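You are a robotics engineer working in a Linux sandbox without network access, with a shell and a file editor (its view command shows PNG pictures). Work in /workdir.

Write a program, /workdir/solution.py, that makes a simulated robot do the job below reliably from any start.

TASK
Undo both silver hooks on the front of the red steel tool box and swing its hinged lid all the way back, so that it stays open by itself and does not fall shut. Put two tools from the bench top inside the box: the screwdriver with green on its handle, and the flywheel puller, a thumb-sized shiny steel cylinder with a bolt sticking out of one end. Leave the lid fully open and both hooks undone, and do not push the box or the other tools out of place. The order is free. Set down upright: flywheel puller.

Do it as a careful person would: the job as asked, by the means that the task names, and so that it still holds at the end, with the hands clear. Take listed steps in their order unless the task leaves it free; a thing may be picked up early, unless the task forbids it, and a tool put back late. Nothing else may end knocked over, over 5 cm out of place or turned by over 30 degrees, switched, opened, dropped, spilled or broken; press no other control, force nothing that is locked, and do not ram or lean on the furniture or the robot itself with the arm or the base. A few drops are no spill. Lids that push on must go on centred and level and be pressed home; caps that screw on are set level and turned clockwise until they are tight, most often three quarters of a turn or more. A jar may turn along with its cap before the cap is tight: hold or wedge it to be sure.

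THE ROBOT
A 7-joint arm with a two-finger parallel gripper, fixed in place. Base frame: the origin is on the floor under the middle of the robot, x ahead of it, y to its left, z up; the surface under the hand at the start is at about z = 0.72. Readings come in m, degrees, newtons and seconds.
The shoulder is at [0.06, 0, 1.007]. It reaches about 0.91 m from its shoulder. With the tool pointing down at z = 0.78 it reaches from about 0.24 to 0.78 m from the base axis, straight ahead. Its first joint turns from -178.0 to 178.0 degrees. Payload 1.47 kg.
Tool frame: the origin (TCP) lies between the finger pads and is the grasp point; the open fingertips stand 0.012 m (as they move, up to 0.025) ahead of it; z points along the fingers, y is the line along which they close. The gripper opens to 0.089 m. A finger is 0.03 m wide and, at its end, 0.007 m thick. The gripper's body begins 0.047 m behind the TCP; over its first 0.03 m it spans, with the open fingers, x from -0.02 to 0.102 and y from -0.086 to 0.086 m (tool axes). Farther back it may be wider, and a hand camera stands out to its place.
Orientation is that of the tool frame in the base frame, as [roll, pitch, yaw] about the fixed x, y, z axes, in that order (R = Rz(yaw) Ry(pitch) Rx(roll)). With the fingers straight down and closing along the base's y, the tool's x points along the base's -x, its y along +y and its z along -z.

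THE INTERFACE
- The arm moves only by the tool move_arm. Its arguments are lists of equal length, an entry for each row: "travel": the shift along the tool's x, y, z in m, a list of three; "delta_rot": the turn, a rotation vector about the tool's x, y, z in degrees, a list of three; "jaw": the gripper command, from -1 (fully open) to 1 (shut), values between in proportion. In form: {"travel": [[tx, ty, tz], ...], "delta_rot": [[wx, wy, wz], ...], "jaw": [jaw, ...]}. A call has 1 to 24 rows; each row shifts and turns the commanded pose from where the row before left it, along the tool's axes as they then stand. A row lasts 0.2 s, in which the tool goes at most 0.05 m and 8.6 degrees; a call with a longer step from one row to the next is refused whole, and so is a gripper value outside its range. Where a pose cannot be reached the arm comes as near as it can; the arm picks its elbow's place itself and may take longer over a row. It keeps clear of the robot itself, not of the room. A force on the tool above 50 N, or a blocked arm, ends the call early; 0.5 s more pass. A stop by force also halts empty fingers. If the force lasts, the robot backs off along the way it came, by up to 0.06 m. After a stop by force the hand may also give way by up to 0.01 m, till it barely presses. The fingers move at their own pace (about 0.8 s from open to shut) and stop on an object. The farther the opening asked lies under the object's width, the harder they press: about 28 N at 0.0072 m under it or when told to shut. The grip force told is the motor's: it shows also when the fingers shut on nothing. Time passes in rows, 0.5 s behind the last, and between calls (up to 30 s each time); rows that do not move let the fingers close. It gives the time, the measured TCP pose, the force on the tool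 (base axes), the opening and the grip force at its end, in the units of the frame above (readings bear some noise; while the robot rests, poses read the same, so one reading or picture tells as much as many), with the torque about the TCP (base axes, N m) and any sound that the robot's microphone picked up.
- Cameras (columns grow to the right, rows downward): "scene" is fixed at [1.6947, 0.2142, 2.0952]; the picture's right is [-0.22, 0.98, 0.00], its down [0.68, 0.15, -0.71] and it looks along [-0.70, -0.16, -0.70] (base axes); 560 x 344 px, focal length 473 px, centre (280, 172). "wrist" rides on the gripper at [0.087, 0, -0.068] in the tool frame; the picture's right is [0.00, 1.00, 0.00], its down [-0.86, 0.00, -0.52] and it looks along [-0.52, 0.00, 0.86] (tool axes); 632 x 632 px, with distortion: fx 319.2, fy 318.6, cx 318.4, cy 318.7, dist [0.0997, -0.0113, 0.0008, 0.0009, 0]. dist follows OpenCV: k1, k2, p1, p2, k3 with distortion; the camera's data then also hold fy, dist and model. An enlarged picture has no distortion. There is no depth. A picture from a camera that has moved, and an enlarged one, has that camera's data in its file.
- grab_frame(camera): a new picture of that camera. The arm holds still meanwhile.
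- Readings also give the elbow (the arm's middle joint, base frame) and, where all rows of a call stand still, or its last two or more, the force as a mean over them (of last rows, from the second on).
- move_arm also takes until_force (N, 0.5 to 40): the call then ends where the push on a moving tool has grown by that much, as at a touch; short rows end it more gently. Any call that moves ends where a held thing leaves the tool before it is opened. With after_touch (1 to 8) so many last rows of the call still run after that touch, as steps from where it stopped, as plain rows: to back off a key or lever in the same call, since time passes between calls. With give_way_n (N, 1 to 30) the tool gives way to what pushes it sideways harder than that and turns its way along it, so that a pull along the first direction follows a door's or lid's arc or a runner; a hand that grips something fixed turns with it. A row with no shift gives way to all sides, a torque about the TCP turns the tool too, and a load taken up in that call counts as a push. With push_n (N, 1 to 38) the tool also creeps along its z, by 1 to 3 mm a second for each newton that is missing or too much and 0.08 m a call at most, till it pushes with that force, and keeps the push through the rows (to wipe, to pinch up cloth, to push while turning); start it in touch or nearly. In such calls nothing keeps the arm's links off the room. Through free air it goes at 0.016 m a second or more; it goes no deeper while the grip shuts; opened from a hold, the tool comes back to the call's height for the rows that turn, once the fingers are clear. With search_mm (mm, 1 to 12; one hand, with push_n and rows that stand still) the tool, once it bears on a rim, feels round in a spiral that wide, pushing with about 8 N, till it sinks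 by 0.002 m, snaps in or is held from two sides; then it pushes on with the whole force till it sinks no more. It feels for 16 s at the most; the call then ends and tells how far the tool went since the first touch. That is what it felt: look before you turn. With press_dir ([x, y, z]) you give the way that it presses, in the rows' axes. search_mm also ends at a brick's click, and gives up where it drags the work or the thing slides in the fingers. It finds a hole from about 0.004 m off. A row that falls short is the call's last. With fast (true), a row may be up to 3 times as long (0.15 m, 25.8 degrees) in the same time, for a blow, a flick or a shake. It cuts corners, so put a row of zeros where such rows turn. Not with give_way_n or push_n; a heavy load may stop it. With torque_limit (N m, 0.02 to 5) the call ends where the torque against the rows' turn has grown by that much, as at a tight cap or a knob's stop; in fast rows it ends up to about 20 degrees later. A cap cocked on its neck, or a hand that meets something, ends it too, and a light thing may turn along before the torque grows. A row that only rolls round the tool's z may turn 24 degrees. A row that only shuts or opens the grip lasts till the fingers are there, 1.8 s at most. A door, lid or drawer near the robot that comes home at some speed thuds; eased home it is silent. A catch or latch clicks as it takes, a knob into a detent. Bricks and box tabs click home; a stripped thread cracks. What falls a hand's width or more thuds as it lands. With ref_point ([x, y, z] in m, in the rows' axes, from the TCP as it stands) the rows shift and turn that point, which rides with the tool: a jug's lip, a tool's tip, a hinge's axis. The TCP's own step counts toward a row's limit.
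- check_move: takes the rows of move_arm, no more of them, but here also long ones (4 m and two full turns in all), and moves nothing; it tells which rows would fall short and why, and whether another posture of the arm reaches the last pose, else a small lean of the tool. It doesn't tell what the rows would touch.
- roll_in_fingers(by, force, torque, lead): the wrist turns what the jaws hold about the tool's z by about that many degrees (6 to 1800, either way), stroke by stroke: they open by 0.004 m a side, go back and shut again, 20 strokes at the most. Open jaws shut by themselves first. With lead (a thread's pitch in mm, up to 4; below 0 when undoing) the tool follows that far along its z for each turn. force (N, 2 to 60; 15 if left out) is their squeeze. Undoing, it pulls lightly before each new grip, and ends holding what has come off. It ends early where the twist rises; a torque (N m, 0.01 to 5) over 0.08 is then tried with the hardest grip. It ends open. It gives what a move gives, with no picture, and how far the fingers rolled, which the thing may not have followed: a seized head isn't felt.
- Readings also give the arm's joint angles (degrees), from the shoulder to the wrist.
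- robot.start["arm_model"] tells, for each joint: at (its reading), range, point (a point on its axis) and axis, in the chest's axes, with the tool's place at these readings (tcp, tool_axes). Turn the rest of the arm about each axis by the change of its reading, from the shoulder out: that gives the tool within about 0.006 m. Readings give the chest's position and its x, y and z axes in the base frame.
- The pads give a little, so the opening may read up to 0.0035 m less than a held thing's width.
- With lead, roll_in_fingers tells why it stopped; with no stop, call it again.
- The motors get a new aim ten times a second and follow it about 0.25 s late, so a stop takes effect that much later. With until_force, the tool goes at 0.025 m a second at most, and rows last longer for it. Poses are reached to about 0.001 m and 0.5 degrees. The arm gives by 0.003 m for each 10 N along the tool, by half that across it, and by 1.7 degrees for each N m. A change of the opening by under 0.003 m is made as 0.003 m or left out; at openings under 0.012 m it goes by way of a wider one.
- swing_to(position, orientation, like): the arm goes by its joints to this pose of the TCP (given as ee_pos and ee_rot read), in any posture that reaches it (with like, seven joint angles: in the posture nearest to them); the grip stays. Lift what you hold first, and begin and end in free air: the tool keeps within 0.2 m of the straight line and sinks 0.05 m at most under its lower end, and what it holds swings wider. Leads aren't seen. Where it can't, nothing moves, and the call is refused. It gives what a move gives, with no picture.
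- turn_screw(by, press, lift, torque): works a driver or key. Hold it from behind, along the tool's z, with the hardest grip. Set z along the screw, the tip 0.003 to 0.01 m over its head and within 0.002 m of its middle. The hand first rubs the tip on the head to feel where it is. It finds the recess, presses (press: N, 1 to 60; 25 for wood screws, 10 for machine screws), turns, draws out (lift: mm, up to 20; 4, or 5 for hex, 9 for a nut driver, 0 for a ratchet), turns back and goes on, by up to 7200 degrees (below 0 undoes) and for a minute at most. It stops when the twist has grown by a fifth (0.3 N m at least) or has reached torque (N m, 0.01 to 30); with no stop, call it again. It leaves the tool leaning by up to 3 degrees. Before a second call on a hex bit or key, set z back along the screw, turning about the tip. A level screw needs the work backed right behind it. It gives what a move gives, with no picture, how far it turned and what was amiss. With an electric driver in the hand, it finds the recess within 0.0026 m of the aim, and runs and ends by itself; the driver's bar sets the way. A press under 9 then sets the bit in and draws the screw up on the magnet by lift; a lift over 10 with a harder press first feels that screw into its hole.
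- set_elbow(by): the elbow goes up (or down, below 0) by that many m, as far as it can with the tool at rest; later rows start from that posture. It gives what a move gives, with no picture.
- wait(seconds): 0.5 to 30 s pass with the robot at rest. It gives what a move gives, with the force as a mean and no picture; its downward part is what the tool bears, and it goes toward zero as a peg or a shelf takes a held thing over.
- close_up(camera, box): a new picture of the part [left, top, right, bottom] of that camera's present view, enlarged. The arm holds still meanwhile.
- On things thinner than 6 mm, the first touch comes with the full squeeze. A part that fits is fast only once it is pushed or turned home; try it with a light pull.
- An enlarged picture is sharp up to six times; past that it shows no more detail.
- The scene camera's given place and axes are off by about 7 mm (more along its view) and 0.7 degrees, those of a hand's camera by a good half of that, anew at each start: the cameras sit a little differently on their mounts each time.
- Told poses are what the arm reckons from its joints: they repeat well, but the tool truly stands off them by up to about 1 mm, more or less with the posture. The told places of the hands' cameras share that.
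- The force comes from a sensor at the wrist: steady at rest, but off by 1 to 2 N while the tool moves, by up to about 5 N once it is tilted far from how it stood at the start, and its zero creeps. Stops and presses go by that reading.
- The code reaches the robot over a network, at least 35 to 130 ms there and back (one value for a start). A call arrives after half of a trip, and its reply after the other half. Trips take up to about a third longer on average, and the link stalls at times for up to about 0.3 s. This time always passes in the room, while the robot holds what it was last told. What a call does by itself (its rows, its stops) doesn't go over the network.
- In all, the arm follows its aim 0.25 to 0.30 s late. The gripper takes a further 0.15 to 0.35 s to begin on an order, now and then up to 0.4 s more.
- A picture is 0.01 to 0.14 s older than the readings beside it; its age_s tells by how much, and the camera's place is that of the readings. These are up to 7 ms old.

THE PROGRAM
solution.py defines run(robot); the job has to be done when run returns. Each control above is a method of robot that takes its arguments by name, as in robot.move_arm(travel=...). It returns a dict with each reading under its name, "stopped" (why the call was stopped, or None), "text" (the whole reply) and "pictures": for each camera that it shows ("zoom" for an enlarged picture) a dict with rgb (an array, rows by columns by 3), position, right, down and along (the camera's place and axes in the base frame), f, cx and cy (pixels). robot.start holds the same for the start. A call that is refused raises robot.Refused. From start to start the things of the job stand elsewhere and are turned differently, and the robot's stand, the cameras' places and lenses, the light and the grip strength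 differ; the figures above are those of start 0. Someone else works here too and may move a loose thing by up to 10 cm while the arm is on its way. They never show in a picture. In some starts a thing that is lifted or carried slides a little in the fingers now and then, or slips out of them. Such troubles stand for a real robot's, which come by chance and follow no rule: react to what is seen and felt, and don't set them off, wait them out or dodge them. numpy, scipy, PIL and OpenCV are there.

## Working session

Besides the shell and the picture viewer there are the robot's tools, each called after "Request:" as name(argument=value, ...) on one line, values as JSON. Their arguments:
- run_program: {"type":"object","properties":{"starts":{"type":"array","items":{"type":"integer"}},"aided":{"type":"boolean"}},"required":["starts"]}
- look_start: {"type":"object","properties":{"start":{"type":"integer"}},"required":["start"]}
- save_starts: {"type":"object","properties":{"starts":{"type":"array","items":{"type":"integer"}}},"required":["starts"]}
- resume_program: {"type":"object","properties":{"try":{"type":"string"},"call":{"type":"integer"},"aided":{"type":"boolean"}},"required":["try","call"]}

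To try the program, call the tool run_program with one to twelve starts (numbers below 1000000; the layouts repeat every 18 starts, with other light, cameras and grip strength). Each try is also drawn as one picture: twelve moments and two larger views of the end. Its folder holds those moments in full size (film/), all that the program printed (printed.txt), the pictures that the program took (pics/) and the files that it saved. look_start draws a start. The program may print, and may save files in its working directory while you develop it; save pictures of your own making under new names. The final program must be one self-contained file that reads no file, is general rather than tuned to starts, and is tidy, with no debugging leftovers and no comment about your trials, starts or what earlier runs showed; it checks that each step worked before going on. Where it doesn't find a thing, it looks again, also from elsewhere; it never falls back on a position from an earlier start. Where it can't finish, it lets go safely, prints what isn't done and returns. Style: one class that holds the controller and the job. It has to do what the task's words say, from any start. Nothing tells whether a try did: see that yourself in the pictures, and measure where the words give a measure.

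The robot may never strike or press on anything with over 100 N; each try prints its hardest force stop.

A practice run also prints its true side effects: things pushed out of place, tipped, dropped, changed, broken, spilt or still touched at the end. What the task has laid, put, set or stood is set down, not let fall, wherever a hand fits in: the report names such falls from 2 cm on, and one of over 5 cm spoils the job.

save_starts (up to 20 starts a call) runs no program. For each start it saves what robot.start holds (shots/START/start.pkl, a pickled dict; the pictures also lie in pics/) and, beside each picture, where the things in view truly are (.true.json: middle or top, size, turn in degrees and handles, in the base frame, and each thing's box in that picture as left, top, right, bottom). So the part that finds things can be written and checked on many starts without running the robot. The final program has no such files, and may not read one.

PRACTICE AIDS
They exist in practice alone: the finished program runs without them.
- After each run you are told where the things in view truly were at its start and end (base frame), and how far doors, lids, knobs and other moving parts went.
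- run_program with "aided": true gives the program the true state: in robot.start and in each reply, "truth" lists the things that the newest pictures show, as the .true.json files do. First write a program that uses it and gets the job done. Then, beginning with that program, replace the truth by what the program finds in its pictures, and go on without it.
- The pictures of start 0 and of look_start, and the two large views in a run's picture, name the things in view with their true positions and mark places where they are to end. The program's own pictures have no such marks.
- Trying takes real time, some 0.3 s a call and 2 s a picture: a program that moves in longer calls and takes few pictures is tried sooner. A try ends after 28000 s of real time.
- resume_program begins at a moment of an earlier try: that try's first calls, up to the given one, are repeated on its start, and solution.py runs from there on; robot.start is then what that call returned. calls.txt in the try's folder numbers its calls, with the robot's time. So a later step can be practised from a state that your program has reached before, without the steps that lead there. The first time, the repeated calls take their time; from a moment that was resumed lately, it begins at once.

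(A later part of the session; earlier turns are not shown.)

View /tmp/m.png

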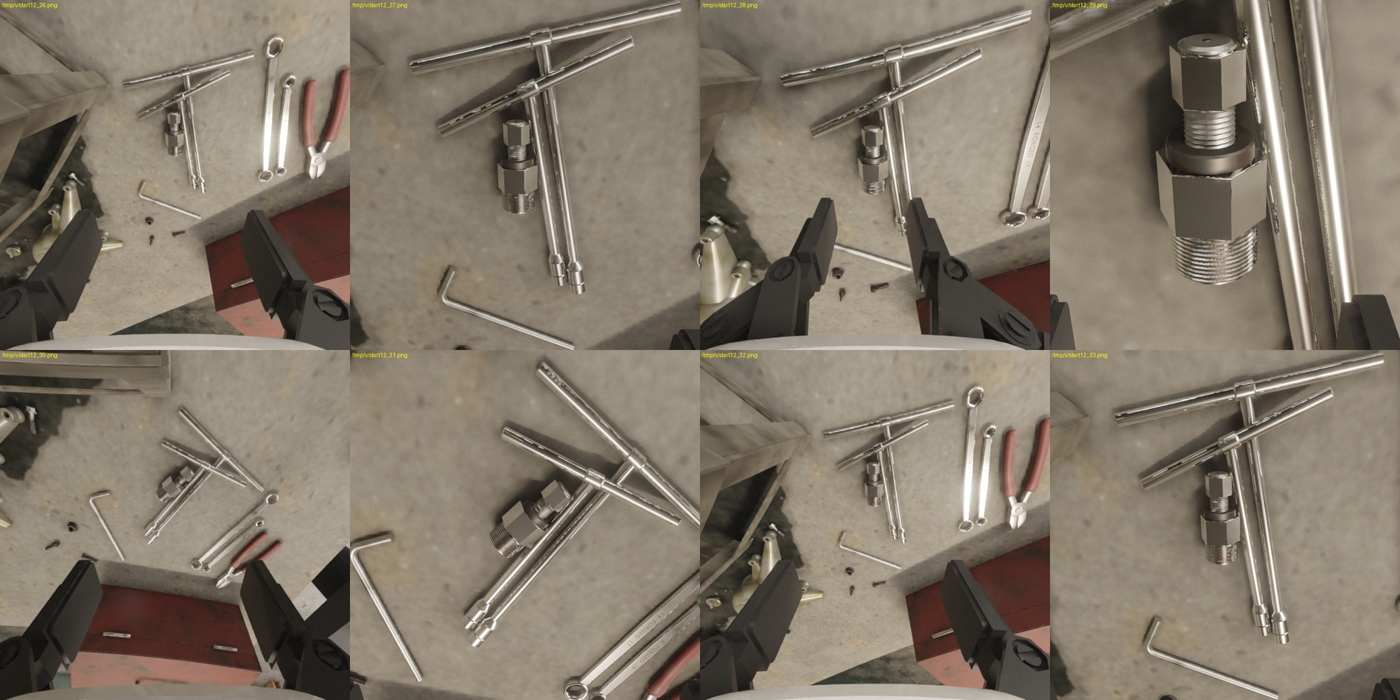

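```bash
cd /workdir && wc -l dev/main.py && sed -n 1,420p dev/main.py
```

```text
839 dev/main.py
"""Open the red tool box and put the green screwdriver and the flywheel puller into it.

Everything is found with the wrist camera. Lengths are in m, angles in degrees.
The box frame has its origin under the middle of the box, x along it and y to the hooks.
A heading is the direction, seen from above, of the camera's side of the hand.
"""
from collections import Counter
from functools import partial
from itertools import combinations, product
from types import SimpleNamespace

import cv2
import numpy as np
from scipy.ndimage import gaussian_filter1d, map_coordinates
from scipy.optimize import least_squares
from scipy.spatial.transform import Rotation

X, Y, Z = np.eye(3)
BENCH = 0.72
TRAVEL_Z = BENCH + 0.36
CLOSE_Z = BENCH + 0.235
OPEN = 0.089
TRIES = 5

# The corners of the camera and of the hand's body, in the tool frame.
HAND = np.array([[0.102, 0, -0.047], [0.102, 0, -0.11], [-0.07, 0, -0.1], [-0.07, 0, -0.14]])

# The box, in its own frame.
BODY_HALF = np.array([0.18, 0.0795, 0.055])
LID_HALF = np.array([0.18, 0.0795, 0.0143])
HINGE = np.array([0, -0.083, 0.109])
LID_MIDDLE = np.array([0, 0.083, 0.0153])
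HANDLE = np.array([0, 0.103, 0.062])
LID_BACK = 100
FLOOR = 0.002
HOOK_PIVOT = np.array([0.11, 0, 0.074])
HOOK_KNOB = np.array([0.009, 0.098, 0.043])
HOOK_SHANK = np.array([[0.009, 0.088, z] for z in np.linspace(0.018, 0.05, 9)])
HOOK_UNDONE = 75

# The tools as turned shapes: sides (from, to, radius) and rims (at, radius, half arc).
SHAFT = {"sides": [(0.008, 0.075, 0.003)], "rims": []}
PULLER = {
    "sides": [(0.002, 0.016, 0.0131), (0.019, 0.036, 0.0143), (0.044, 0.05, 0.0065), (0.053, 0.066, 0.009)],
    "rims": [(0.001, 0.0131, 70), (0.0375, 0.0125, 90), (0.041, 0.012, 90), (0.053, 0.009, 60), (0.068, 0.008, 180)],
}
GREEN_NECK, GREEN_BUTT, DRIVER_GRIP, DRIVER_HALF, DRIVER_RADIUS = -0.0105, -0.086, -0.041, 0.092, 0.011
PULLER_GRIP, PULLER_RADIUS = 0.028, 0.0135

# Poses for looking over the bench: place in the box frame and heading.
SURVEY = [([-0.1, -0.4], 90), ([0.02, -0.3], 125), ([0.03, -0.3], 60), ([-0.2, -0.3], 60), ([-0.16, -0.55], 90),
          ([-0.22, -0.5], 20), ([-0.15, -0.2], 130), ([-0.1, 0.05], 90)]

# Pictures are straightened to this ideal camera.
SIZE, FOCAL = 632, 340.0
CENTRE = (SIZE - 1) / 2
RED, GREEN = 0.06, 0.05


def turn(axis, angle):
    return Rotation.from_rotvec(np.radians(angle) * np.asarray(axis, float)).as_matrix()


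def down(heading, pitch=0):
    """The tool's axes with the fingers pointing down; a pitch lifts the camera's side."""
    return turn(Z, heading) @ np.diag([1.0, -1.0, -1.0]) @ turn(Y, pitch)


def wrap(angle):
    return (angle + 180) % 360 - 180


def direction(vector):
    return np.degrees(np.arctan2(vector[1], vector[0]))


def unit(vectors):
    return vectors / np.linalg.norm(vectors, axis=-1, keepdims=True)


def camera_axes(picture):
    return Rotation.from_matrix(np.column_stack([picture[key] for key in ("right", "down", "along")])).as_matrix()


def climb(score, guess, steps, rounds):
    """Pattern search for the top of score near guess; the steps are halved each round."""
    best = np.array(guess, float)
    top = score(best)
    for size in 0.5 ** np.arange(rounds):
        for _ in range(40):
            trials = [best + sign * size * step for step in np.diag(steps) for sign in (-1, 1)]
            values = [score(trial) for trial in trials]
            if max(values) <= top:
                break
            best, top = trials[np.argmax(values)], max(values)
    return best, top


class ToolBoxJob:
    def __init__(self, robot):
        self.robot = robot
        self.model = {key: np.array(value) for key, value in robot.start["arm_model"].items()}
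        self.chest = np.array(robot.start["chest position"])
        self.shoulder = self.chest + self.model["point"][0]
        self.state = robot.start
        self.place, self.axes = self.measured()
        self.opening = OPEN
        self.load = None
        self.lens = robot.start["pictures"]["wrist"]
        self.lens_place, self.lens_axes = (self.lens["position"] - self.place) @ self.axes, self.axes.T @ camera_axes(self.lens)
        self.mount = np.zeros(6)
        # Most of what the camera sees is grey, which gives its colour cast.
        colours = self.lens["rgb"][::4, ::4].reshape(-1, 3) + 1.0
        self.cast = np.median(colours / colours[:, 1:2], axis=0).astype(np.float32)
        self.box = None
        self.last_seen = {}
        self.inside = {}
        self.put = set()
        self.spot = None

    # ------------------------------------------------------------------ the arm

    def measured(self):
        return np.array(self.state["ee_pos"]), Rotation.from_euler("xyz", self.state["ee_rot"], degrees=True).as_matrix()

    def rest(self):
        self.state = self.robot.wait(seconds=0.5)
        self.place, self.axes = self.measured()

    def follow(self, poses, step=0.04, **stops):
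        """Take the tool through (place, axes) poses; False if it was stopped or fell short."""
        rows = []
        place, axes = self.place, self.axes
        for goal, goal_axes in poses:
            spin = Rotation.from_matrix(axes.T @ goal_axes).as_rotvec(degrees=True)
            count = int(max(np.linalg.norm(goal - place) / step, np.linalg.norm(spin) / 8)) + 1
            shift, spin = (goal - place) / count, spin / count
            for _ in range(count):
                travel = axes.T @ shift
                place, axes = place + shift, axes @ turn(spin, 1)
                rows.append((travel.tolist(), spin.tolist(), place, axes))
        for first in range(0, len(rows), 24):
            travels, spins, places, frames = zip(*rows[first:first + 24])
            jaws = [1 - 2 * self.opening / OPEN] * len(travels)
            self.state = self.robot.move_arm(travel=list(travels), delta_rot=list(spins), jaw=jaws, **stops)
            self.place, self.axes = places[-1], frames[-1]
            place, axes = self.measured()
            lag = np.linalg.norm(place - self.place)
            if self.state["stopped"] or lag > 0.015 or np.abs(axes - self.axes).max() > 0.08:
                self.place, self.axes = place, axes
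                return False
        return True

    def go(self, place, axes=None):
        """A move through free air, which has to succeed."""
        self.go_through([(place, self.axes if axes is None else axes)])

    def go_through(self, poses, **stops):
        if not self.follow(poses, **stops):
            raise RuntimeError(self.state["stopped"] or "the arm fell short of a pose")

    def creep(self, place, axes):
        """A slow move near other things, which has to succeed without a touch."""
        self.go_through([(place, axes)], until_force=8)

    def feel(self, shift, force, step=0.02):
        """Shift the tool slowly; True if it touched something on the way."""
        return not self.follow([(self.place + shift, self.axes)], step, until_force=force)

    def grip(self, opening):
        """Drive the fingers to an opening and return the width that they reach."""
        self.opening = min(opening, OPEN)
        self.state = self.robot.move_arm(travel=[[0, 0, 0]], delta_rot=[[0, 0, 0]], jaw=[1 - 2 * self.opening / OPEN])
        return self.state["width"]

    def bearing(self, place):
        return direction(place - self.shoulder)

    def drawn_in(self, place):
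        """The place nearest to this one that the hand easily reaches pointing down."""
        out = (place - self.shoulder) * [1, 1, 0]
        reach = 0.076 + np.sqrt(0.625 ** 2 - (place[2] + 0.247 - self.shoulder[2]) ** 2)
        return place - out * max(0, 1 - reach / np.linalg.norm(out))

    def wrist_turn(self, place, heading):
        """About what the last joint reads with the hand down at this place and heading."""
        return wrap(self.bearing(place) - heading)

    def glide(self, place, axes):
        """Go straight to a pose, turning the hand the way round that its last joint allows."""
        start, end = direction(self.axes[:, 0]), direction(axes[:, 0])
        joint = self.state["joint angles"][6]
        joint += wrap(self.wrist_turn(self.place, start) - joint)
        sweep = self.bearing(place) - self.wrist_turn(place, end) - self.bearing(self.place) + joint
        thirds = [(self.place + (place - self.place) * part, down(start + sweep * part)) for part in (1 / 3, 2 / 3)]
        self.go_through((thirds if abs(sweep) > 150 else []) + [(place, axes)])

    def shift_to(self, place, axes):
        """Go to a pose through free air and take up the plain posture there, with the elbow on top."""
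        joints = [self.bearing(place), 15, 0, 90, 0, 75, self.wrist_turn(place, direction(axes[:, 0]))]
        if not self.swing(place, axes, joints):
            self.glide(place, axes)
            self.state = self.robot.set_elbow(by=0.2)

    def rise(self):
        """Go up to a height that clears the open lid, and open an empty hand."""
        if self.place[2] < TRAVEL_Z - 0.01:
            heights = (max(self.place[2], CLOSE_Z), TRAVEL_Z)
            self.go_through([(self.drawn_in(np.append(self.place[:2], z)), self.axes) for z in heights])
        if self.load is None and self.opening < OPEN:
            self.grip(OPEN)

    def travel(self, place, axes):
        """Go to a pose by way of that height."""
        self.rise()
        self.shift_to(self.drawn_in(np.append(place[:2], max(TRAVEL_Z, place[2]))), axes)
        if place[2] < CLOSE_Z - 0.01:
            self.creep(self.drawn_in(np.append(place[:2], CLOSE_Z)), axes)
        if np.linalg.norm(place - self.place) > 0.004:
            self.creep(place, axes)

    def swing(self, place, axes, joints):
        """Go to a pose by the joints; False if the robot finds no way."""
        try:
            self.state = self.robot.swing_to(
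                position=place.tolist(), like=[float(angle) for angle in joints],
                orientation=Rotation.from_matrix(axes).as_euler("xyz", degrees=True).tolist())
        except self.robot.Refused:
            return False
        self.place, self.axes = self.measured()
        if self.state["stopped"]:
            raise RuntimeError(self.state["stopped"])
        return True

    def links(self, joints):
        """The tool's place and axes, and each joint's point and axis, at these joint angles."""
        model, axes, origin, points, lines = self.model, np.eye(3), self.chest, [], []
        for point, axis, angle in zip(model["point"], unit(model["axis"]), joints - model["at"]):
            points.append(origin + axes @ point)
            lines.append(axes @ axis)
            axes = axes @ turn(axis, angle)
            origin = points[-1] - axes @ point
        return origin + axes @ model["tcp"], axes @ model["tool_axes"].T, points, lines

    def lead_elbow_off_lid(self):
        """Swivel the elbow to the box's front, until the wrist's bulge will pass the open lid."""
        def room(joints):
            place, _, points, lines = self.links(joints)
            return (points[5] - 0.08 * lines[5] - place) @ self.frame()[:, 1] + 0.112

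        def swivelled(joints, by):
            def misfit(rest):
                tool, tool_axes, _, _ = self.links(np.r_[joints[0] + by, rest])
                return np.r_[tool - place, 0.2 * Rotation.from_matrix(tool_axes @ axes.T).as_rotvec()]

            return np.r_[joints[0] + by, least_squares(misfit, joints[1:] - by * np.eye(6)[1], x_scale=100).x]

        place, axes = self.place, self.axes
        for _ in range(6):
            now = np.array(self.state["joint angles"], float)
            best = max((swivelled(now, by) for by in (-15, 15)), key=room)
            if room(now) > min(0.028, room(best) - 0.001) or not self.swing(place, axes, best):
                break

    # --------------------------------------------------------------- the camera

    def look(self, at=None, span=0.15):
        """A picture from the wrist, or an enlarged one of what lies within span of a place."""
        self.rest()
        if at is None:
            return self.prepare(self.robot.grab_frame(camera="wrist")["pictures"]["wrist"], self.state["width"])
        seen = ((at - self.place) @ self.axes - self.lens_place) @ self.lens_axes
        half = min(self.lens["f"] * span / seen[2], CENTRE)
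        middle = np.clip(CENTRE + self.lens["f"] * seen[:2] / seen[2], half, SIZE - half)
        box = np.r_[middle - half, middle + half].astype(int).tolist()
        return self.prepare(self.robot.close_up(camera="wrist", box=box)["pictures"]["zoom"], self.state["width"])

    def prepare(self, picture, width):
        """A straightened picture, with the maps that the searches use."""
        rgb, focal, centre, whole = picture["rgb"], picture["f"], np.array([picture["cx"], picture["cy"]]), True
        if "dist" in picture:
            lens = np.array([[focal, 0, centre[0]], [0, picture["fy"], centre[1]], [0, 0, 1]])
            ideal = np.array([[FOCAL, 0, CENTRE], [0, FOCAL, CENTRE], [0, 0, 1]])
            maps = cv2.initUndistortRectifyMap(lens, np.array(picture["dist"]), None, ideal, (SIZE, SIZE), cv2.CV_32FC1)
            rgb, focal, centre = cv2.remap(rgb, *maps, cv2.INTER_CUBIC, borderMode=cv2.BORDER_REPLICATE), FOCAL, ideal[:2, 2]
            whole = (np.minimum(*maps) > 2) & (np.maximum(*maps) < SIZE - 3)
        red, green, blue = cv2.split(cv2.GaussianBlur(rgb / self.cast, (0, 0), 0.7))
        total = red + green + blue + 30
        # Edge directions as doubled angles: clutter cancels, and it is all one which side is brighter.
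        shade = np.log(total + 30)
        slope = (cv2.Sobel(shade, -1, 1, 0) + 1j * cv2.Sobel(shade, -1, 0, 1)) / 8
        edges = slope ** 2 / (abs(slope) ** 2 + 0.02 ** 2)
        edges = cv2.GaussianBlur(edges.real, (0, 0), 1.2) + 1j * cv2.GaussianBlur(edges.imag, (0, 0), 1.2)
        rows, columns = (np.indices(shade.shape) - centre[::-1, None, None]) / focal
        free = whole & ((rows < 0.09 + 0.06 * (width > 0.08)) | ((rows < 0.68) & (abs(columns) < width / 0.28)))
        return SimpleNamespace(
            grey=cv2.cvtColor(rgb, cv2.COLOR_RGB2GRAY), paint=red - green, silver=green, edges=edges, free=free,
            redness=(red - green) / total, greenness=(green - np.maximum(red, blue)) / total,
            focal=focal, centre=centre, place=np.array(picture["position"]), axes=camera_axes(picture))

    def eye(self, view):
        """The camera's place and axes, with the fault of its mount taken out."""
        return view.place + view.axes @ self.mount[:3], view.axes @ turn(self.mount[3:], 1)

    def project(self, view, points):
        place, axes = self.eye(view)
        seen = (points - place) @ axes
        return view.centre + view.focal * seen[..., :2] / np.maximum(seen[..., 2:], 1e-3)

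    def rays(self, view, pixels):
        return np.column_stack([(pixels - view.centre) / view.focal, np.ones(len(pixels))]) @ self.eye(view)[1].T

    def on_level(self, view, pixels, height):
        place, rays = self.eye(view)[0], self.rays(view, pixels)
        return place + rays * (height - place[2]) / np.minimum(rays[:, 2:], -0.05)

    @staticmethod
    def sample(image, pixels, order=1):
        return map_coordinates(image, [pixels[..., 1], pixels[..., 0]], order=order)

    def shared_features(self, views):
        """For each pair of views, the pixels at which they show the same marks."""
        sift = cv2.SIFT_create(2500, contrastThreshold=0.012)
        marks = [(view, *sift.detectAndCompute(view.grey, view.free.astype(np.uint8))) for view in views]
        pairs = []
        for (one, spots, looks), (other, other_spots, other_looks) in combinations(marks, 2):
            if min(len(spots), len(other_spots)) < 2:
                continue
            matches = [a for a, b in cv2.BFMatcher().knnMatch(looks, other_looks, k=2) if a.distance < 0.75 * b.distance]
            pixels = np.array([spots[m.queryIdx].pt + other_spots[m.trainIdx].pt for m in matches]).reshape(-1, 4) - 0.25
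            pixels = pixels[abs(self.ray_gaps(one, other, pixels)) < 6]
            pairs.append((one, other, pixels))
        return pairs

    def ray_gaps(self, one, other, pixels):
        """By about how many pixels the two rays to each mark miss one another."""
        base = self.eye(other)[0] - self.eye(one)[0]
        first, second = self.rays(one, pixels[:, :2]), self.rays(other, pixels[:, 2:])
        normals = np.cross(base, first)
        return FOCAL * (normals * second).sum(1) / np.sqrt((normals ** 2 + np.cross(base, second) ** 2).sum(1))

    # ------------------------------------------------------------ seeing the box

    def frame(self):
        return turn(Z, self.box[2])

    def from_box(self, points):
        return np.asarray(points) @ self.frame().T + [self.box[0], self.box[1], BENCH]

    def to_box(self, points):
        return (points - [self.box[0], self.box[1], BENCH]) @ self.frame()

    def box_pose(self, offset, heading, pitch=0):
        return self.from_box(offset), self.frame() @ down(heading, pitch)

    def in_box(self, place):
        return (abs(self.to_box(place)) < BODY_HALF)[:2].all()

    @staticmethod
    def blocks(box):
        """Body and lid of a box (x, y, turn, lid angle), each as its middle and half edges."""
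        frame, origin = turn(Z, box[2]), np.array([box[0], box[1], BENCH])
        lid = frame @ turn(X, box[3])
        return [(origin + Z * BODY_HALF[2], frame * BODY_HALF), (origin + frame @ HINGE + lid @ LID_MIDDLE, lid * LID_HALF)]

    def cover(self, view, box):
        """How well the box's outline and the red part of the picture overlap, from 0 to 1."""
        red, free = view.redness[::4, ::4] > RED, view.free[::4, ::4]
        drawn = np.zeros(red.shape, np.uint8)
        for middle, halves in self.blocks(box):
            corners = self.project(view, middle + np.array(list(product((-1, 1), repeat=3))) @ halves.T)
            cv2.fillConvexPoly(drawn, cv2.convexHull(np.int32(corners.clip(-5e3, 5e3) * 4)), 1, shift=4)
        return (red & free & (drawn > 0)).sum() / max(1, (free & (red | (drawn > 0))).sum())

    def outline(self, view, part, reach):
        """Points on the outline of body or lid, the red edge's pixel near each, and its normal."""
        middle, halves = self.blocks(self.box)[part]
        eye = np.linalg.solve(halves, self.eye(view)[0] - middle)
        points, along = [], []
        for axis, first, second in product(range(3), (-1, 1), (-1, 1)):
            corner = np.insert([first, second], axis, 0)
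            if (corner * eye > 1).sum() == 1:
                spread = np.linspace(-0.92, 0.92, int(np.linalg.norm(halves[:, axis]) / 0.0035))
                points += [corner + t * np.eye(3)[axis] for t in spread]
                along += [halves[:, axis] * 0.01] * len(spread)
        points = np.array(points)
        places = middle + points @ halves.T
        pixels = self.project(view, places)
        normals = unit(self.project(view, places + along) - pixels)[:, ::-1] * [1, -1]
        normals *= np.sign(((pixels - self.project(view, middle)) * normals).sum(1))[:, None]
        offsets = np.arange(-reach, reach + 0.1, 0.5)
        drop = -gaussian_filter1d(
            self.sample(view.paint, pixels[:, None] + normals[:, None] * offsets[:, None]), 1.5, axis=1, order=1)
        peak = drop[:, 1:-1].argmax(1) + 1
        before, top, after = (drop[np.arange(len(peak)), peak + k] for k in (-1, 0, 1))
        shift = offsets[peak] + 0.25 * np.clip((before - after) / np.minimum(before - 2 * top + after, -1e-6), -2, 2)
        pixels += normals * shift[:, None]
        inside, outside = pixels - 4 * normals, pixels + 4 * normals
        good = (self.sample(view.redness, inside) > RED) & (self.sample(view.redness, outside) < RED)
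        good &= self.sample(view.free, pixels + reach * normals, 0) & self.sample(view.free, outside, 0)
        return points[good], pixels[good], normals[good]

    def fit_box(self, views, calibrate=False):
        """Fit the box to its red edges; with calibrate, the camera's mount along with it."""
        pairs = self.shared_features(views) if calibrate else []
        for reach in (14, 7, 4, 3):
            edges = [(view, part, *self.outline(view, part, reach)) for view in views for part in (0, 1)]
            last = self.box

            def misfit(values):
                if calibrate:
                    self.mount = values[4:]
                blocks = self.blocks(values)
                errors = [(values[:4] - last) / [0.02, 0.02, 5, 5 if last[3] else 0.001], self.mount / ([0.004] * 3 + [0.4] * 3)]
                for view, part, points, pixels, normals in edges:
                    middle, halves = blocks[part]
                    errors.append(((self.project(view, middle + points @ halves.T) - pixels) * normals).sum(1))
                return np.concatenate(errors + [self.ray_gaps(*pair) for pair in pairs])

            guess = np.r_[self.box, self.mount] if calibrate else self.box
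```

```bash
cd /workdir && sed -n 420,900p dev/main.py
```

```text
            guess = np.r_[self.box, self.mount] if calibrate else self.box
            values = least_squares(misfit, guess, loss="soft_l1", f_scale=0.5, x_scale="jac").x
            misfit(values)
            self.box = np.append(values[:3], values[3] if last[3] else 0)

    def match_box(self, view, guesses):
        """Lay the box over the red in a picture, from the best of some guesses; False if it isn't there."""
        fits = [climb(lambda box: self.cover(view, box) * (0 <= box[3] < LID_BACK + 7), guess, [0.02, 0.02, 6, 12], 4) for guess in guesses]
        box, cover = max(fits, key=lambda fit: fit[1])
        if cover < 0.65:
            return False
        self.box = np.append(box[:3], box[3] if box[3] > 15 else 0)
        self.fit_box([view])
        return True

    def find_box(self):
        """Find the shut box and its front, then calibrate the camera on it."""
        for spot in ([0.5, 0.25], [0.55, 0.0], [0.4, 0.45], [0.45, -0.2]):
            place = np.append(spot, BENCH + 0.43)
            self.travel(place, down(90))
            view = self.look()
            count, _, stats, middles = cv2.connectedComponentsWithStats(np.uint8((view.redness > RED) & view.free))
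            if count > 1:
                middle = self.on_level(view, middles[[1 + stats[1:, 4].argmax()]], BENCH + 0.12)[0]
                if self.match_box(view, [[middle[0], middle[1], angle, 0] for angle in (-45, 0, 45, 90)]):
                    break
        else:
            raise RuntimeError("the tool box is not to be seen")
        # The handle sits off the lid's middle, toward the hooks.
        bar = HINGE + HANDLE + np.outer(np.linspace(-0.04, 0.04, 17), X)
        front, back = (self.sample(view.silver, self.project(view, self.from_box(bar * [1, s, 1]))).mean() for s in (1, -1))
        self.box[2] = wrap(self.box[2] + 180 * (back > front))
        views = [view]
        for pose in (([-0.04, 0.09, 0.33], 125), ([0.04, 0.09, 0.3], 55), ([0, 0.12, 0.28], 90), ([0, 0.14, 0.24], 90, -15)):
            self.go(*self.box_pose(*pose))
            views.append(self.look())
        self.fit_box(views, calibrate=True)

    def view_box(self, poses):
        """Look at the box from the first of these poses that shows it, and renew its pose and lid angle."""
        for pose in poses:
            self.go(*self.box_pose(*pose))
            view = self.look()
            if self.match_box(view, [np.append(self.box[:3], lid) for lid in (0, LID_BACK)]):
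                return view
        raise RuntimeError("the tool box is no longer to be seen")

    def view_front(self):
        return self.view_box([([0, 0.14, 0.24], 90, -15), ([0, 0.14, 0.32], 90, -10), ([0, 0.12, 0.4], 90)])

    def view_top(self):
        return self.view_box([([0, 0.03, 0.38], 90), ([0, 0.09, 0.4], 90)])

    def hook_point(self, side, angle, points):
        """Where points of the hook at side -1 or 1 lie when it is swung out by angle."""
        return self.from_box((HOOK_PIVOT + points @ turn(Y, angle).T) * [side, 1, 1])

    def hook_angle(self, view, side):
        angles = np.arange(0, 91, 3)
        shanks = np.array([self.hook_point(side, angle, HOOK_SHANK) for angle in angles])
        return angles[np.log(self.sample(view.silver, self.project(view, shanks)) + 10).mean(1).argmax()]

    # ---------------------------------------------------------- seeing the tools

    def likeness(self, views, shape, origins, axes):
        """How well the edges in the views fit a turned shape, for each of its origins and axes."""
        points, tangents = [], []
        for start, end, radius in shape["sides"]:
            for along, side in product(np.linspace(start, end, max(2, int((end - start) / 0.0035))), (-1, 1)):
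                points.append((along, 0, side * radius))
                tangents.append((1, 0, 0))
        for along, radius, arc in shape["rims"]:
            for angle in np.radians(np.arange(10 - arc, arc, 20)):
                points.append((along, radius * np.cos(angle), radius * np.sin(angle)))
                tangents.append((0, -np.sin(angle), np.cos(angle)))
        total, count = 0, 0
        for view in views:
            across = unit(np.cross(axes, self.eye(view)[0] - origins))
            frames = np.stack([np.broadcast_to(axes, across.shape), np.cross(across, axes), across], 1)
            places = origins[:, None] + np.array(points) @ frames
            pixels = self.project(view, places)
            run = (self.project(view, places + 1e-3 * np.array(tangents) @ frames) - pixels) @ [1, 1j]
            shown = self.sample(view.free, pixels, 0)
            fit = -(self.sample(view.edges, pixels) * run.conj() ** 2).real / (abs(run) ** 2 + 1e-9)
            total = total + (fit * shown).mean(1)
            count = count + shown.mean(1)
        return total / np.maximum(count, 0.8 * len(views))

    def see_screwdriver(self, views, around, span):
        """The likely screwdrivers within span of a place, best first, from their two green bands."""
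        found = []
        for view in views:
            _, _, stats, middles = cv2.connectedComponentsWithStats(np.uint8((view.greenness > GREEN) & view.free))
            spots = self.on_level(view, middles[1:], BENCH + DRIVER_RADIUS)
            areas = stats[1:, 4] * (np.linalg.norm(spots - view.place, axis=1) / view.focal) ** 2
            for neck, butt in product(spots[(areas > 3e-5) & (areas < 1.2e-3)], repeat=2):
                if abs(np.linalg.norm(neck - butt) - (GREEN_NECK - GREEN_BUTT)) < 0.014:
                    axis = unit(neck - butt)
                    middle = neck - GREEN_NECK * axis
                    aside = np.outer(np.linspace(-0.003, 0.003, 7), np.cross(Z, axis))
                    found.append(SimpleNamespace(
                        name="screwdriver", score=self.likeness([view], SHAFT, middle + aside, axis).max(),
                        place=middle + DRIVER_GRIP * axis, axis=axis, widths=(0.018, 0.028),
                        ends=middle + np.outer((-DRIVER_HALF, DRIVER_HALF), axis)))
        found = [tool for tool in found if tool.score > 0.15 and np.linalg.norm((tool.place - around)[:2]) < span]
        return sorted(found, key=lambda tool: -tool.score)

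    def see_puller(self, views, around, span):
        """The likely pullers within span of a place, best first."""
        steps = np.arange(-span, span + 1e-6, 0.003)
        feet = np.array([(around[0] + x, around[1] + y, BENCH) for x in steps for y in steps if np.hypot(x, y) < span])
        scores = self.likeness(views, PULLER, feet, Z)
        found = []
        while len(found) < 3 and scores.max() > 0.15:
            guess = feet[scores.argmax()]
            scores[np.linalg.norm(feet - guess, axis=1) < 0.03] = 0
            shift, score = climb(lambda xy: self.likeness(views, PULLER, guess[None] + [*xy, 0], Z)[0], [0, 0], [0.001] * 2, 2)
            foot = guess + [*shift, 0]
            found.append(SimpleNamespace(
                name="puller", score=score, place=foot + PULLER_GRIP * Z, axis=Z, widths=(0.024, 0.033), ends=foot[None]))
        return sorted(found, key=lambda tool: -tool.score)

    # ----------------------------------------------------------- hooks and lid

    def swing_hook(self, side, angle):
        """Take a hook by its knob and swing it outward, down to its stop."""
        far = self.bearing(self.place) * side > 0
        axes = self.frame() @ turn(Y, -20 * side * far) @ down(90, -15)

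        def pose(at):
            return self.hook_point(side, at, HOOK_KNOB) - axes @ [-0.015, 0, 0.015], axes

        self.opening = 0.0245
        self.go(pose(angle)[0] - 0.08 * axes[:, 2], axes)
        if not self.feel(0.08 * axes[:, 2], 5) and 0.008 < self.grip(0.0062) < 0.016:
            if self.follow([pose(at) for at in np.arange(angle + 6, 85, 6)]):
                self.feel(-0.025 * Z, 5, 0.003)
        self.grip(0.022)
        self.go(self.place - 0.11 * axes[:, 2])
        self.opening = OPEN

    def swing_lid(self):
        """Take the lid by its handle and lead it round the hinge to its stop."""
        def pose(at):
            axes = self.frame() @ turn(X, 0.7 * at) @ down(0)
            return self.from_box(HINGE + turn(X, at) @ HANDLE) - 0.008 * axes[:, 2], axes

        angle = self.box[3]
        place, axes = pose(angle)
        self.opening = 0.04
        self.go(place - 0.08 * axes[:, 2], axes)
        if not self.feel(0.08 * axes[:, 2], 5) and 0.007 < self.grip(0) < 0.014:
            if self.follow([pose(at) for at in np.arange(angle + 4, LID_BACK - 3, 4)]):
                self.follow([pose(at) for at in np.arange(LID_BACK - 3, LID_BACK + 1.1)])
        self.grip(0.031)
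        back = self.place - 0.06 * self.axes[:, 2]
        self.go_through([(back, self.axes), (np.append(back[:2], TRAVEL_Z + 0.02), self.frame() @ down(0))])
        self.withdraw()

    # --------------------------------------------------------------- the tools

    def headings(self, tool):
        """The headings for taking a tool, those first that keep the camera over the near bench."""
        def awkwardness(heading):
            camera = tool.place + 0.11 * down(heading)[:, 0]
            x, y, _ = abs(self.to_box(camera) - [0, -0.04, 0])
            at_box = x < 0.24 and y < 0.17
            return 10 * at_box + 10 * (abs(self.wrist_turn(tool.place, heading)) > 165) + np.linalg.norm(camera[:2])

        if tool.axis[2] > 0.9:
            return sorted(self.box[2] + np.arange(0, 360, 60), key=awkwardness)
        return sorted(direction(tool.axis) + np.array([0, 180]), key=awkwardness)

    def grasps(self, tool):
        """The tool's axes for taking a thing, best first: they lean for reach, and then aside for room."""
        beyond = np.linalg.norm(tool.place - self.drawn_in(tool.place))
        outward = turn(turn(Z, self.bearing(tool.place)) @ Y, -np.degrees(np.arcsin(min(beyond / 0.24, 0.5))))
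        return [turn(self.frame()[:, 0], aside) @ outward @ down(heading)
                for heading in self.headings(tool)[:2] for aside in (0, -18)]

    @staticmethod
    def grip_place(tool, axes):
        """Where the TCP goes to hold a thing as deep as the fingertips stay off the bench."""
        tips = 0.012 * abs(axes[2, 0]) + 0.029 * abs(axes[2, 1]) - 0.025 * axes[2, 2]
        return tool.place - max(0.01, (BENCH + 0.0035 + tips - tool.place[2]) / -axes[2, 2]) * axes[:, 2]

    def sightings(self, name, see):
        """Where a tool may be: first where it last was, then what views from high over the bench show."""
        if name in self.last_seen:
            yield self.last_seen.pop(name)
        views, tried = [], []
        for offset, heading in SURVEY:
            self.travel(*self.box_pose(offset + [0.36], heading))
            views.append(self.look())
            if name == "screwdriver" or len(views) > 2:
                for tool in see(views[-3:], self.place, 0.38):
                    if all(np.linalg.norm(tool.place - place) > 0.03 for place in tried):
                        tried.append(tool.place)
                        yield tool

    def examine(self, guess, see):
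        """Look from two sides, close over a sighting; the tool that is there or near by, or None."""
        heading, views = self.headings(guess)[0], []
        for side in (heading + 50 * np.sign(self.wrist_turn(guess.place, heading)), heading):
            place = self.drawn_in(np.append(guess.place[:2], CLOSE_Z) + 0.015 * down(side)[:, 0])
            (self.shift_to if views else self.travel)(place, down(side))
            views.append(self.look())
        return next((tool for tool in see(views, guess.place, 0.14) if tool.score > 0.27), None)

    def find(self, name, see):
        for guess in self.sightings(name, see):
            tool = self.examine(guess, see)
            if tool and np.linalg.norm(tool.place - guess.place) > 0.02:
                tool = self.examine(tool, see)
            if tool:
                self.last_seen[name] = tool
                return tool
        raise RuntimeError(f"the {name} is not to be seen")

    def still_there(self, tool, see, within):
        """The tool as it is seen now, if it has stayed as it was; else None."""
        seen = next(iter(see([self.look()], tool.place, 0.02)), None)
        if seen and seen.score > 0.25 and seen.axis @ tool.axis > 0.97 and np.linalg.norm(seen.place - tool.place) < within:
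            return seen

    def reach_round(self, tool, place):
        """Bring the fingers down beside a tool; where a tip meets something next to it, once more and narrower."""
        for opening in (tool.widths[1] + 0.002, None):
            if not self.feel(place - self.place, 5):
                return True
            short = np.linalg.norm(place - self.place)
            if short > 0.016:
                return False
            self.go(self.place - 0.003 * self.axes[:, 2])
            if opening:
                self.grip(opening)
        return short < 0.006

    def take(self, tool, see, axes, wary):
        """Close in on a tool, looking again on the way, shut the fingers on it and lift it; False if that fails."""
        hover = self.grip_place(tool, axes) - 0.08 * axes[:, 2]
        if abs(wrap(direction(self.axes[:, 0]) - direction(axes[:, 0]))) > 30:
            self.travel(self.drawn_in(np.append(hover[:2], CLOSE_Z)), axes)
        self.opening = 0.048
        back = [(self.place, self.axes)]
        seen = self.follow([(hover, axes)], until_force=8) and self.still_there(tool, see, 0.012)
        if seen:
            if seen.axis[2] < 0.9:
                axes = turn(Z, wrap(direction(seen.axis) - direction(tool.axis))) @ axes
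            place = self.grip_place(seen, axes)
            back.insert(0, (place - 0.075 * axes[:, 2], axes))
            self.go(*back[0])
            if self.reach_round(seen, place) and (not wary or self.still_there(seen, see, 0.007)):
                if tool.widths[0] < self.grip(0) < tool.widths[1]:
                    self.load = SimpleNamespace(tool=seen, place=self.place, axes=self.axes)
                else:
                    self.grip(0.048)
        self.go_through(back[:1])
        return self.load is not None

    def holding(self):
        return self.load is not None and self.state["width"] > 0.008

    def load_place(self, spot, axes):
        """Where the TCP is when the load's grip point is at a spot."""
        return spot - axes @ self.load.axes.T @ (self.load.tool.place - self.load.place)

    def pitch_for(self, line):
        """The hand's pitch at which this line of the load, as it was when taken, points up."""
        x, _, z = line @ self.load.axes
        return np.degrees(np.arctan2(x, -z))

    def set_down(self, place, axes):
        """Lower the load from over this pose until it stands, and let go of it."""
        for force in (4, 8):
            touched = self.feel(place - 0.015 * Z - self.place, force, 0.006)
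            if self.place[2] < place[2] + 0.005:
                break
        if not (touched and self.holding()) or self.place[2] > place[2] + 0.035:
            raise RuntimeError(f"the {self.load.tool.name} was not set down")
        self.grip(self.state["width"] + 0.013)
        self.load = None
        self.go(self.place - 0.14 * axes[:, 2])

    def bare_spot(self):
        """The middle of the emptiest patch of bench behind the box."""
        self.travel(*self.box_pose([-0.12, -0.6, 0.36], 90))
        view = self.look()
        spots = self.from_box([(x, y, 0) for x in np.linspace(-0.18, -0.08, 6) for y in np.linspace(-0.66, -0.54, 7)])
        patch = [radius * turn(Z, angle) @ X for radius in np.arange(0.005, 0.12, 0.005) for angle in range(0, 360, 6)]
        return spots[abs(self.sample(view.edges, self.project(view, spots[:, None] + patch))).mean(1).argmin()]

    def move_on_bench(self, spot, axes):
        """Set the load down with its grip point at a spot, and note where it is."""
        tool, place = self.load.tool, self.load_place(spot, axes)
        axis = axes @ self.load.axes.T @ tool.axis
        self.last_seen[tool.name] = SimpleNamespace(place=spot, axis=axis)
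        self.set_down(place, axes)

    def clear_away(self):
        """Carry the puller to bare bench; a lying one is laid with its head toward the robot's right."""
        tool, spot = self.load.tool, self.bare_spot()
        axes = turn(Z, self.bearing(spot) - 120 - direction(tool.axis if tool.axis[2] < 0.9 else self.load.axes[:, 0])) @ self.load.axes
        self.spot = spot + (tool.place[2] - BENCH) * Z
        self.travel(self.load_place(self.spot, axes) + 0.04 * Z, axes)
        self.move_on_bench(self.spot, axes)

    def stand_up(self):
        """Turn the lying puller, taken with the hand leaning over its head, onto its foot."""
        spot = np.append(self.load.tool.place[:2], BENCH + PULLER_GRIP)
        axes = down(self.bearing(spot), self.pitch_for(self.load.tool.axis))
        self.go(np.append(self.place[:2], BENCH + 0.17))
        self.shift_to(self.load_place(spot, axes) + 0.13 * Z, axes)
        self.move_on_bench(spot, axes)

    def pick(self, name, see):
        """Find a tool and lift it off the bench; a puller that lies on its side is stood up first."""
        misses, tool = 0, None
        for _ in range(10):
            last, tool = tool, self.find(name, see)
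            misses = misses + 1 if last and np.linalg.norm(tool.place - last.place) < 0.015 and tool.axis @ last.axis > 0.9 else 0
            lies = name == "puller" and tool.axis[2] < 0.9
            ready = lies and self.spot is not None and np.linalg.norm(tool.place - self.spot) < 0.04
            ready = ready and abs(wrap(direction(tool.axis) - self.bearing(tool.place) + 120)) < 40
            axes = down(direction(tool.axis), -30) if ready else self.grasps(tool)[misses % 4]
            if not self.take(tool, see, axes, wary=misses < 2):
                continue
            if ready:
                self.stand_up()
            elif lies or (name == "puller" and axes[2, 2] > -0.97):
                self.clear_away()
            else:
                return
        raise RuntimeError(f"the fingers get no hold of the {name}")

    def spot_in_box(self, axes):
        """Where along the box the load goes: to an end, as far as the hand fits, and off the other tool."""
        load = self.load
        points = np.vstack([HAND, (load.tool.ends - load.place) @ load.axes]) @ axes.T @ self.frame()[:, 0]
        spots = np.linspace(-BODY_HALF[0] - points.min(), BODY_HALF[0] - 0.02 - points.max(), 20)
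        if load.tool.name == "screwdriver":
            return spots[-1]
        others = [self.to_box(point)[:2] for tool in self.inside.values() for point in np.linspace(*tool.ends[[0, -1]])]
        return max(spots, key=lambda x: min([0.03] + [np.linalg.norm(other - [x, 0]) for other in others]))

    def put_in_box(self, name, see):
        """Fetch a tool and set it down on the box's middle line, the puller on its foot."""
        self.pick(name, see)
        self.travel(*self.box_pose([0, 0.03, 0.38], 90))
        self.view_top()
        if not self.holding() or self.box[3] < LID_BACK - 4:
            raise RuntimeError(f"the {name} can't be put in")
        axes = self.frame() @ down(0, self.pitch_for(Z))
        height = self.load_place((FLOOR + self.load.tool.place[2] - BENCH) * Z, axes)[2]
        place = self.from_box([self.spot_in_box(axes), 0, height])
        self.travel(place + 0.13 * Z, axes)
        self.lead_elbow_off_lid()
        self.set_down(place, axes)
        self.last_seen.pop(name)
        self.put.add(name)
        self.withdraw()

    def withdraw(self):
        """Put back what is still held, and bring the open hand high over the box."""
        self.rest()
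        if self.holding():
            self.travel(self.load.place + 0.06 * Z, self.load.axes)
            self.set_down(self.load.place, self.load.axes)
        self.load = None
        self.travel(*self.box_pose([0, 0.03, 0.38], 90))

    # ------------------------------------------------------------------ the job

    def inspect(self):
        """Look the box over. Gives what is left to do, each with its step if that can be taken now."""
        left = {}
        view = self.view_front()
        for side, name in ((-1, "right"), (1, "left")):
            angle = self.hook_angle(view, side)
            if angle < HOOK_UNDONE:
                left[f"undo the {name} hook"] = partial(self.swing_hook, side, angle)
        is_open = self.box[3] > LID_BACK - 4
        if not is_open:
            left["swing the lid back"] = None if left else self.swing_lid
        views = []
        for pose in (([0.05, -0.02, 0.36], 130), ([-0.05, -0.02, 0.36], 50)) if is_open else ():
            self.go(*self.box_pose(*pose))
            views.append(self.look())
        for name, see in (("screwdriver", self.see_screwdriver), ("puller", self.see_puller)):
            found = [tool for tool in see(views, self.from_box([0, 0, 0]), 0.19) if self.in_box(tool.place)] if views else []
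            if found and found[0].score > 0.27 and name in self.put:
                self.inside[name] = found[0]
            else:
                self.inside.pop(name, None)
                left[f"put the {name} into the box"] = partial(self.put_in_box, name, see) if is_open else None
        return left

    def do_job(self):
        """Look, take the next step and look again, until nothing is left or nothing more can be done."""
        left, tries = ["the whole job"], Counter()
        try:
            self.find_box()
            while True:
                left = self.inspect()
                task = next((task for task, step in left.items() if step and tries[task] < TRIES), None)
                if task is None:
                    break
                tries[task] += 1
                try:
                    left[task]()
                except (RuntimeError, self.robot.Refused) as trouble:
                    print(f"Trying to {task}: {trouble}")
                    self.withdraw()
        except (RuntimeError, self.robot.Refused) as trouble:
            print(f"Stopped: {trouble}")
        print("Not done: " + "; ".join(left) if left else "Done.")


def run(robot):
    ToolBoxJob(robot).do_job()
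```

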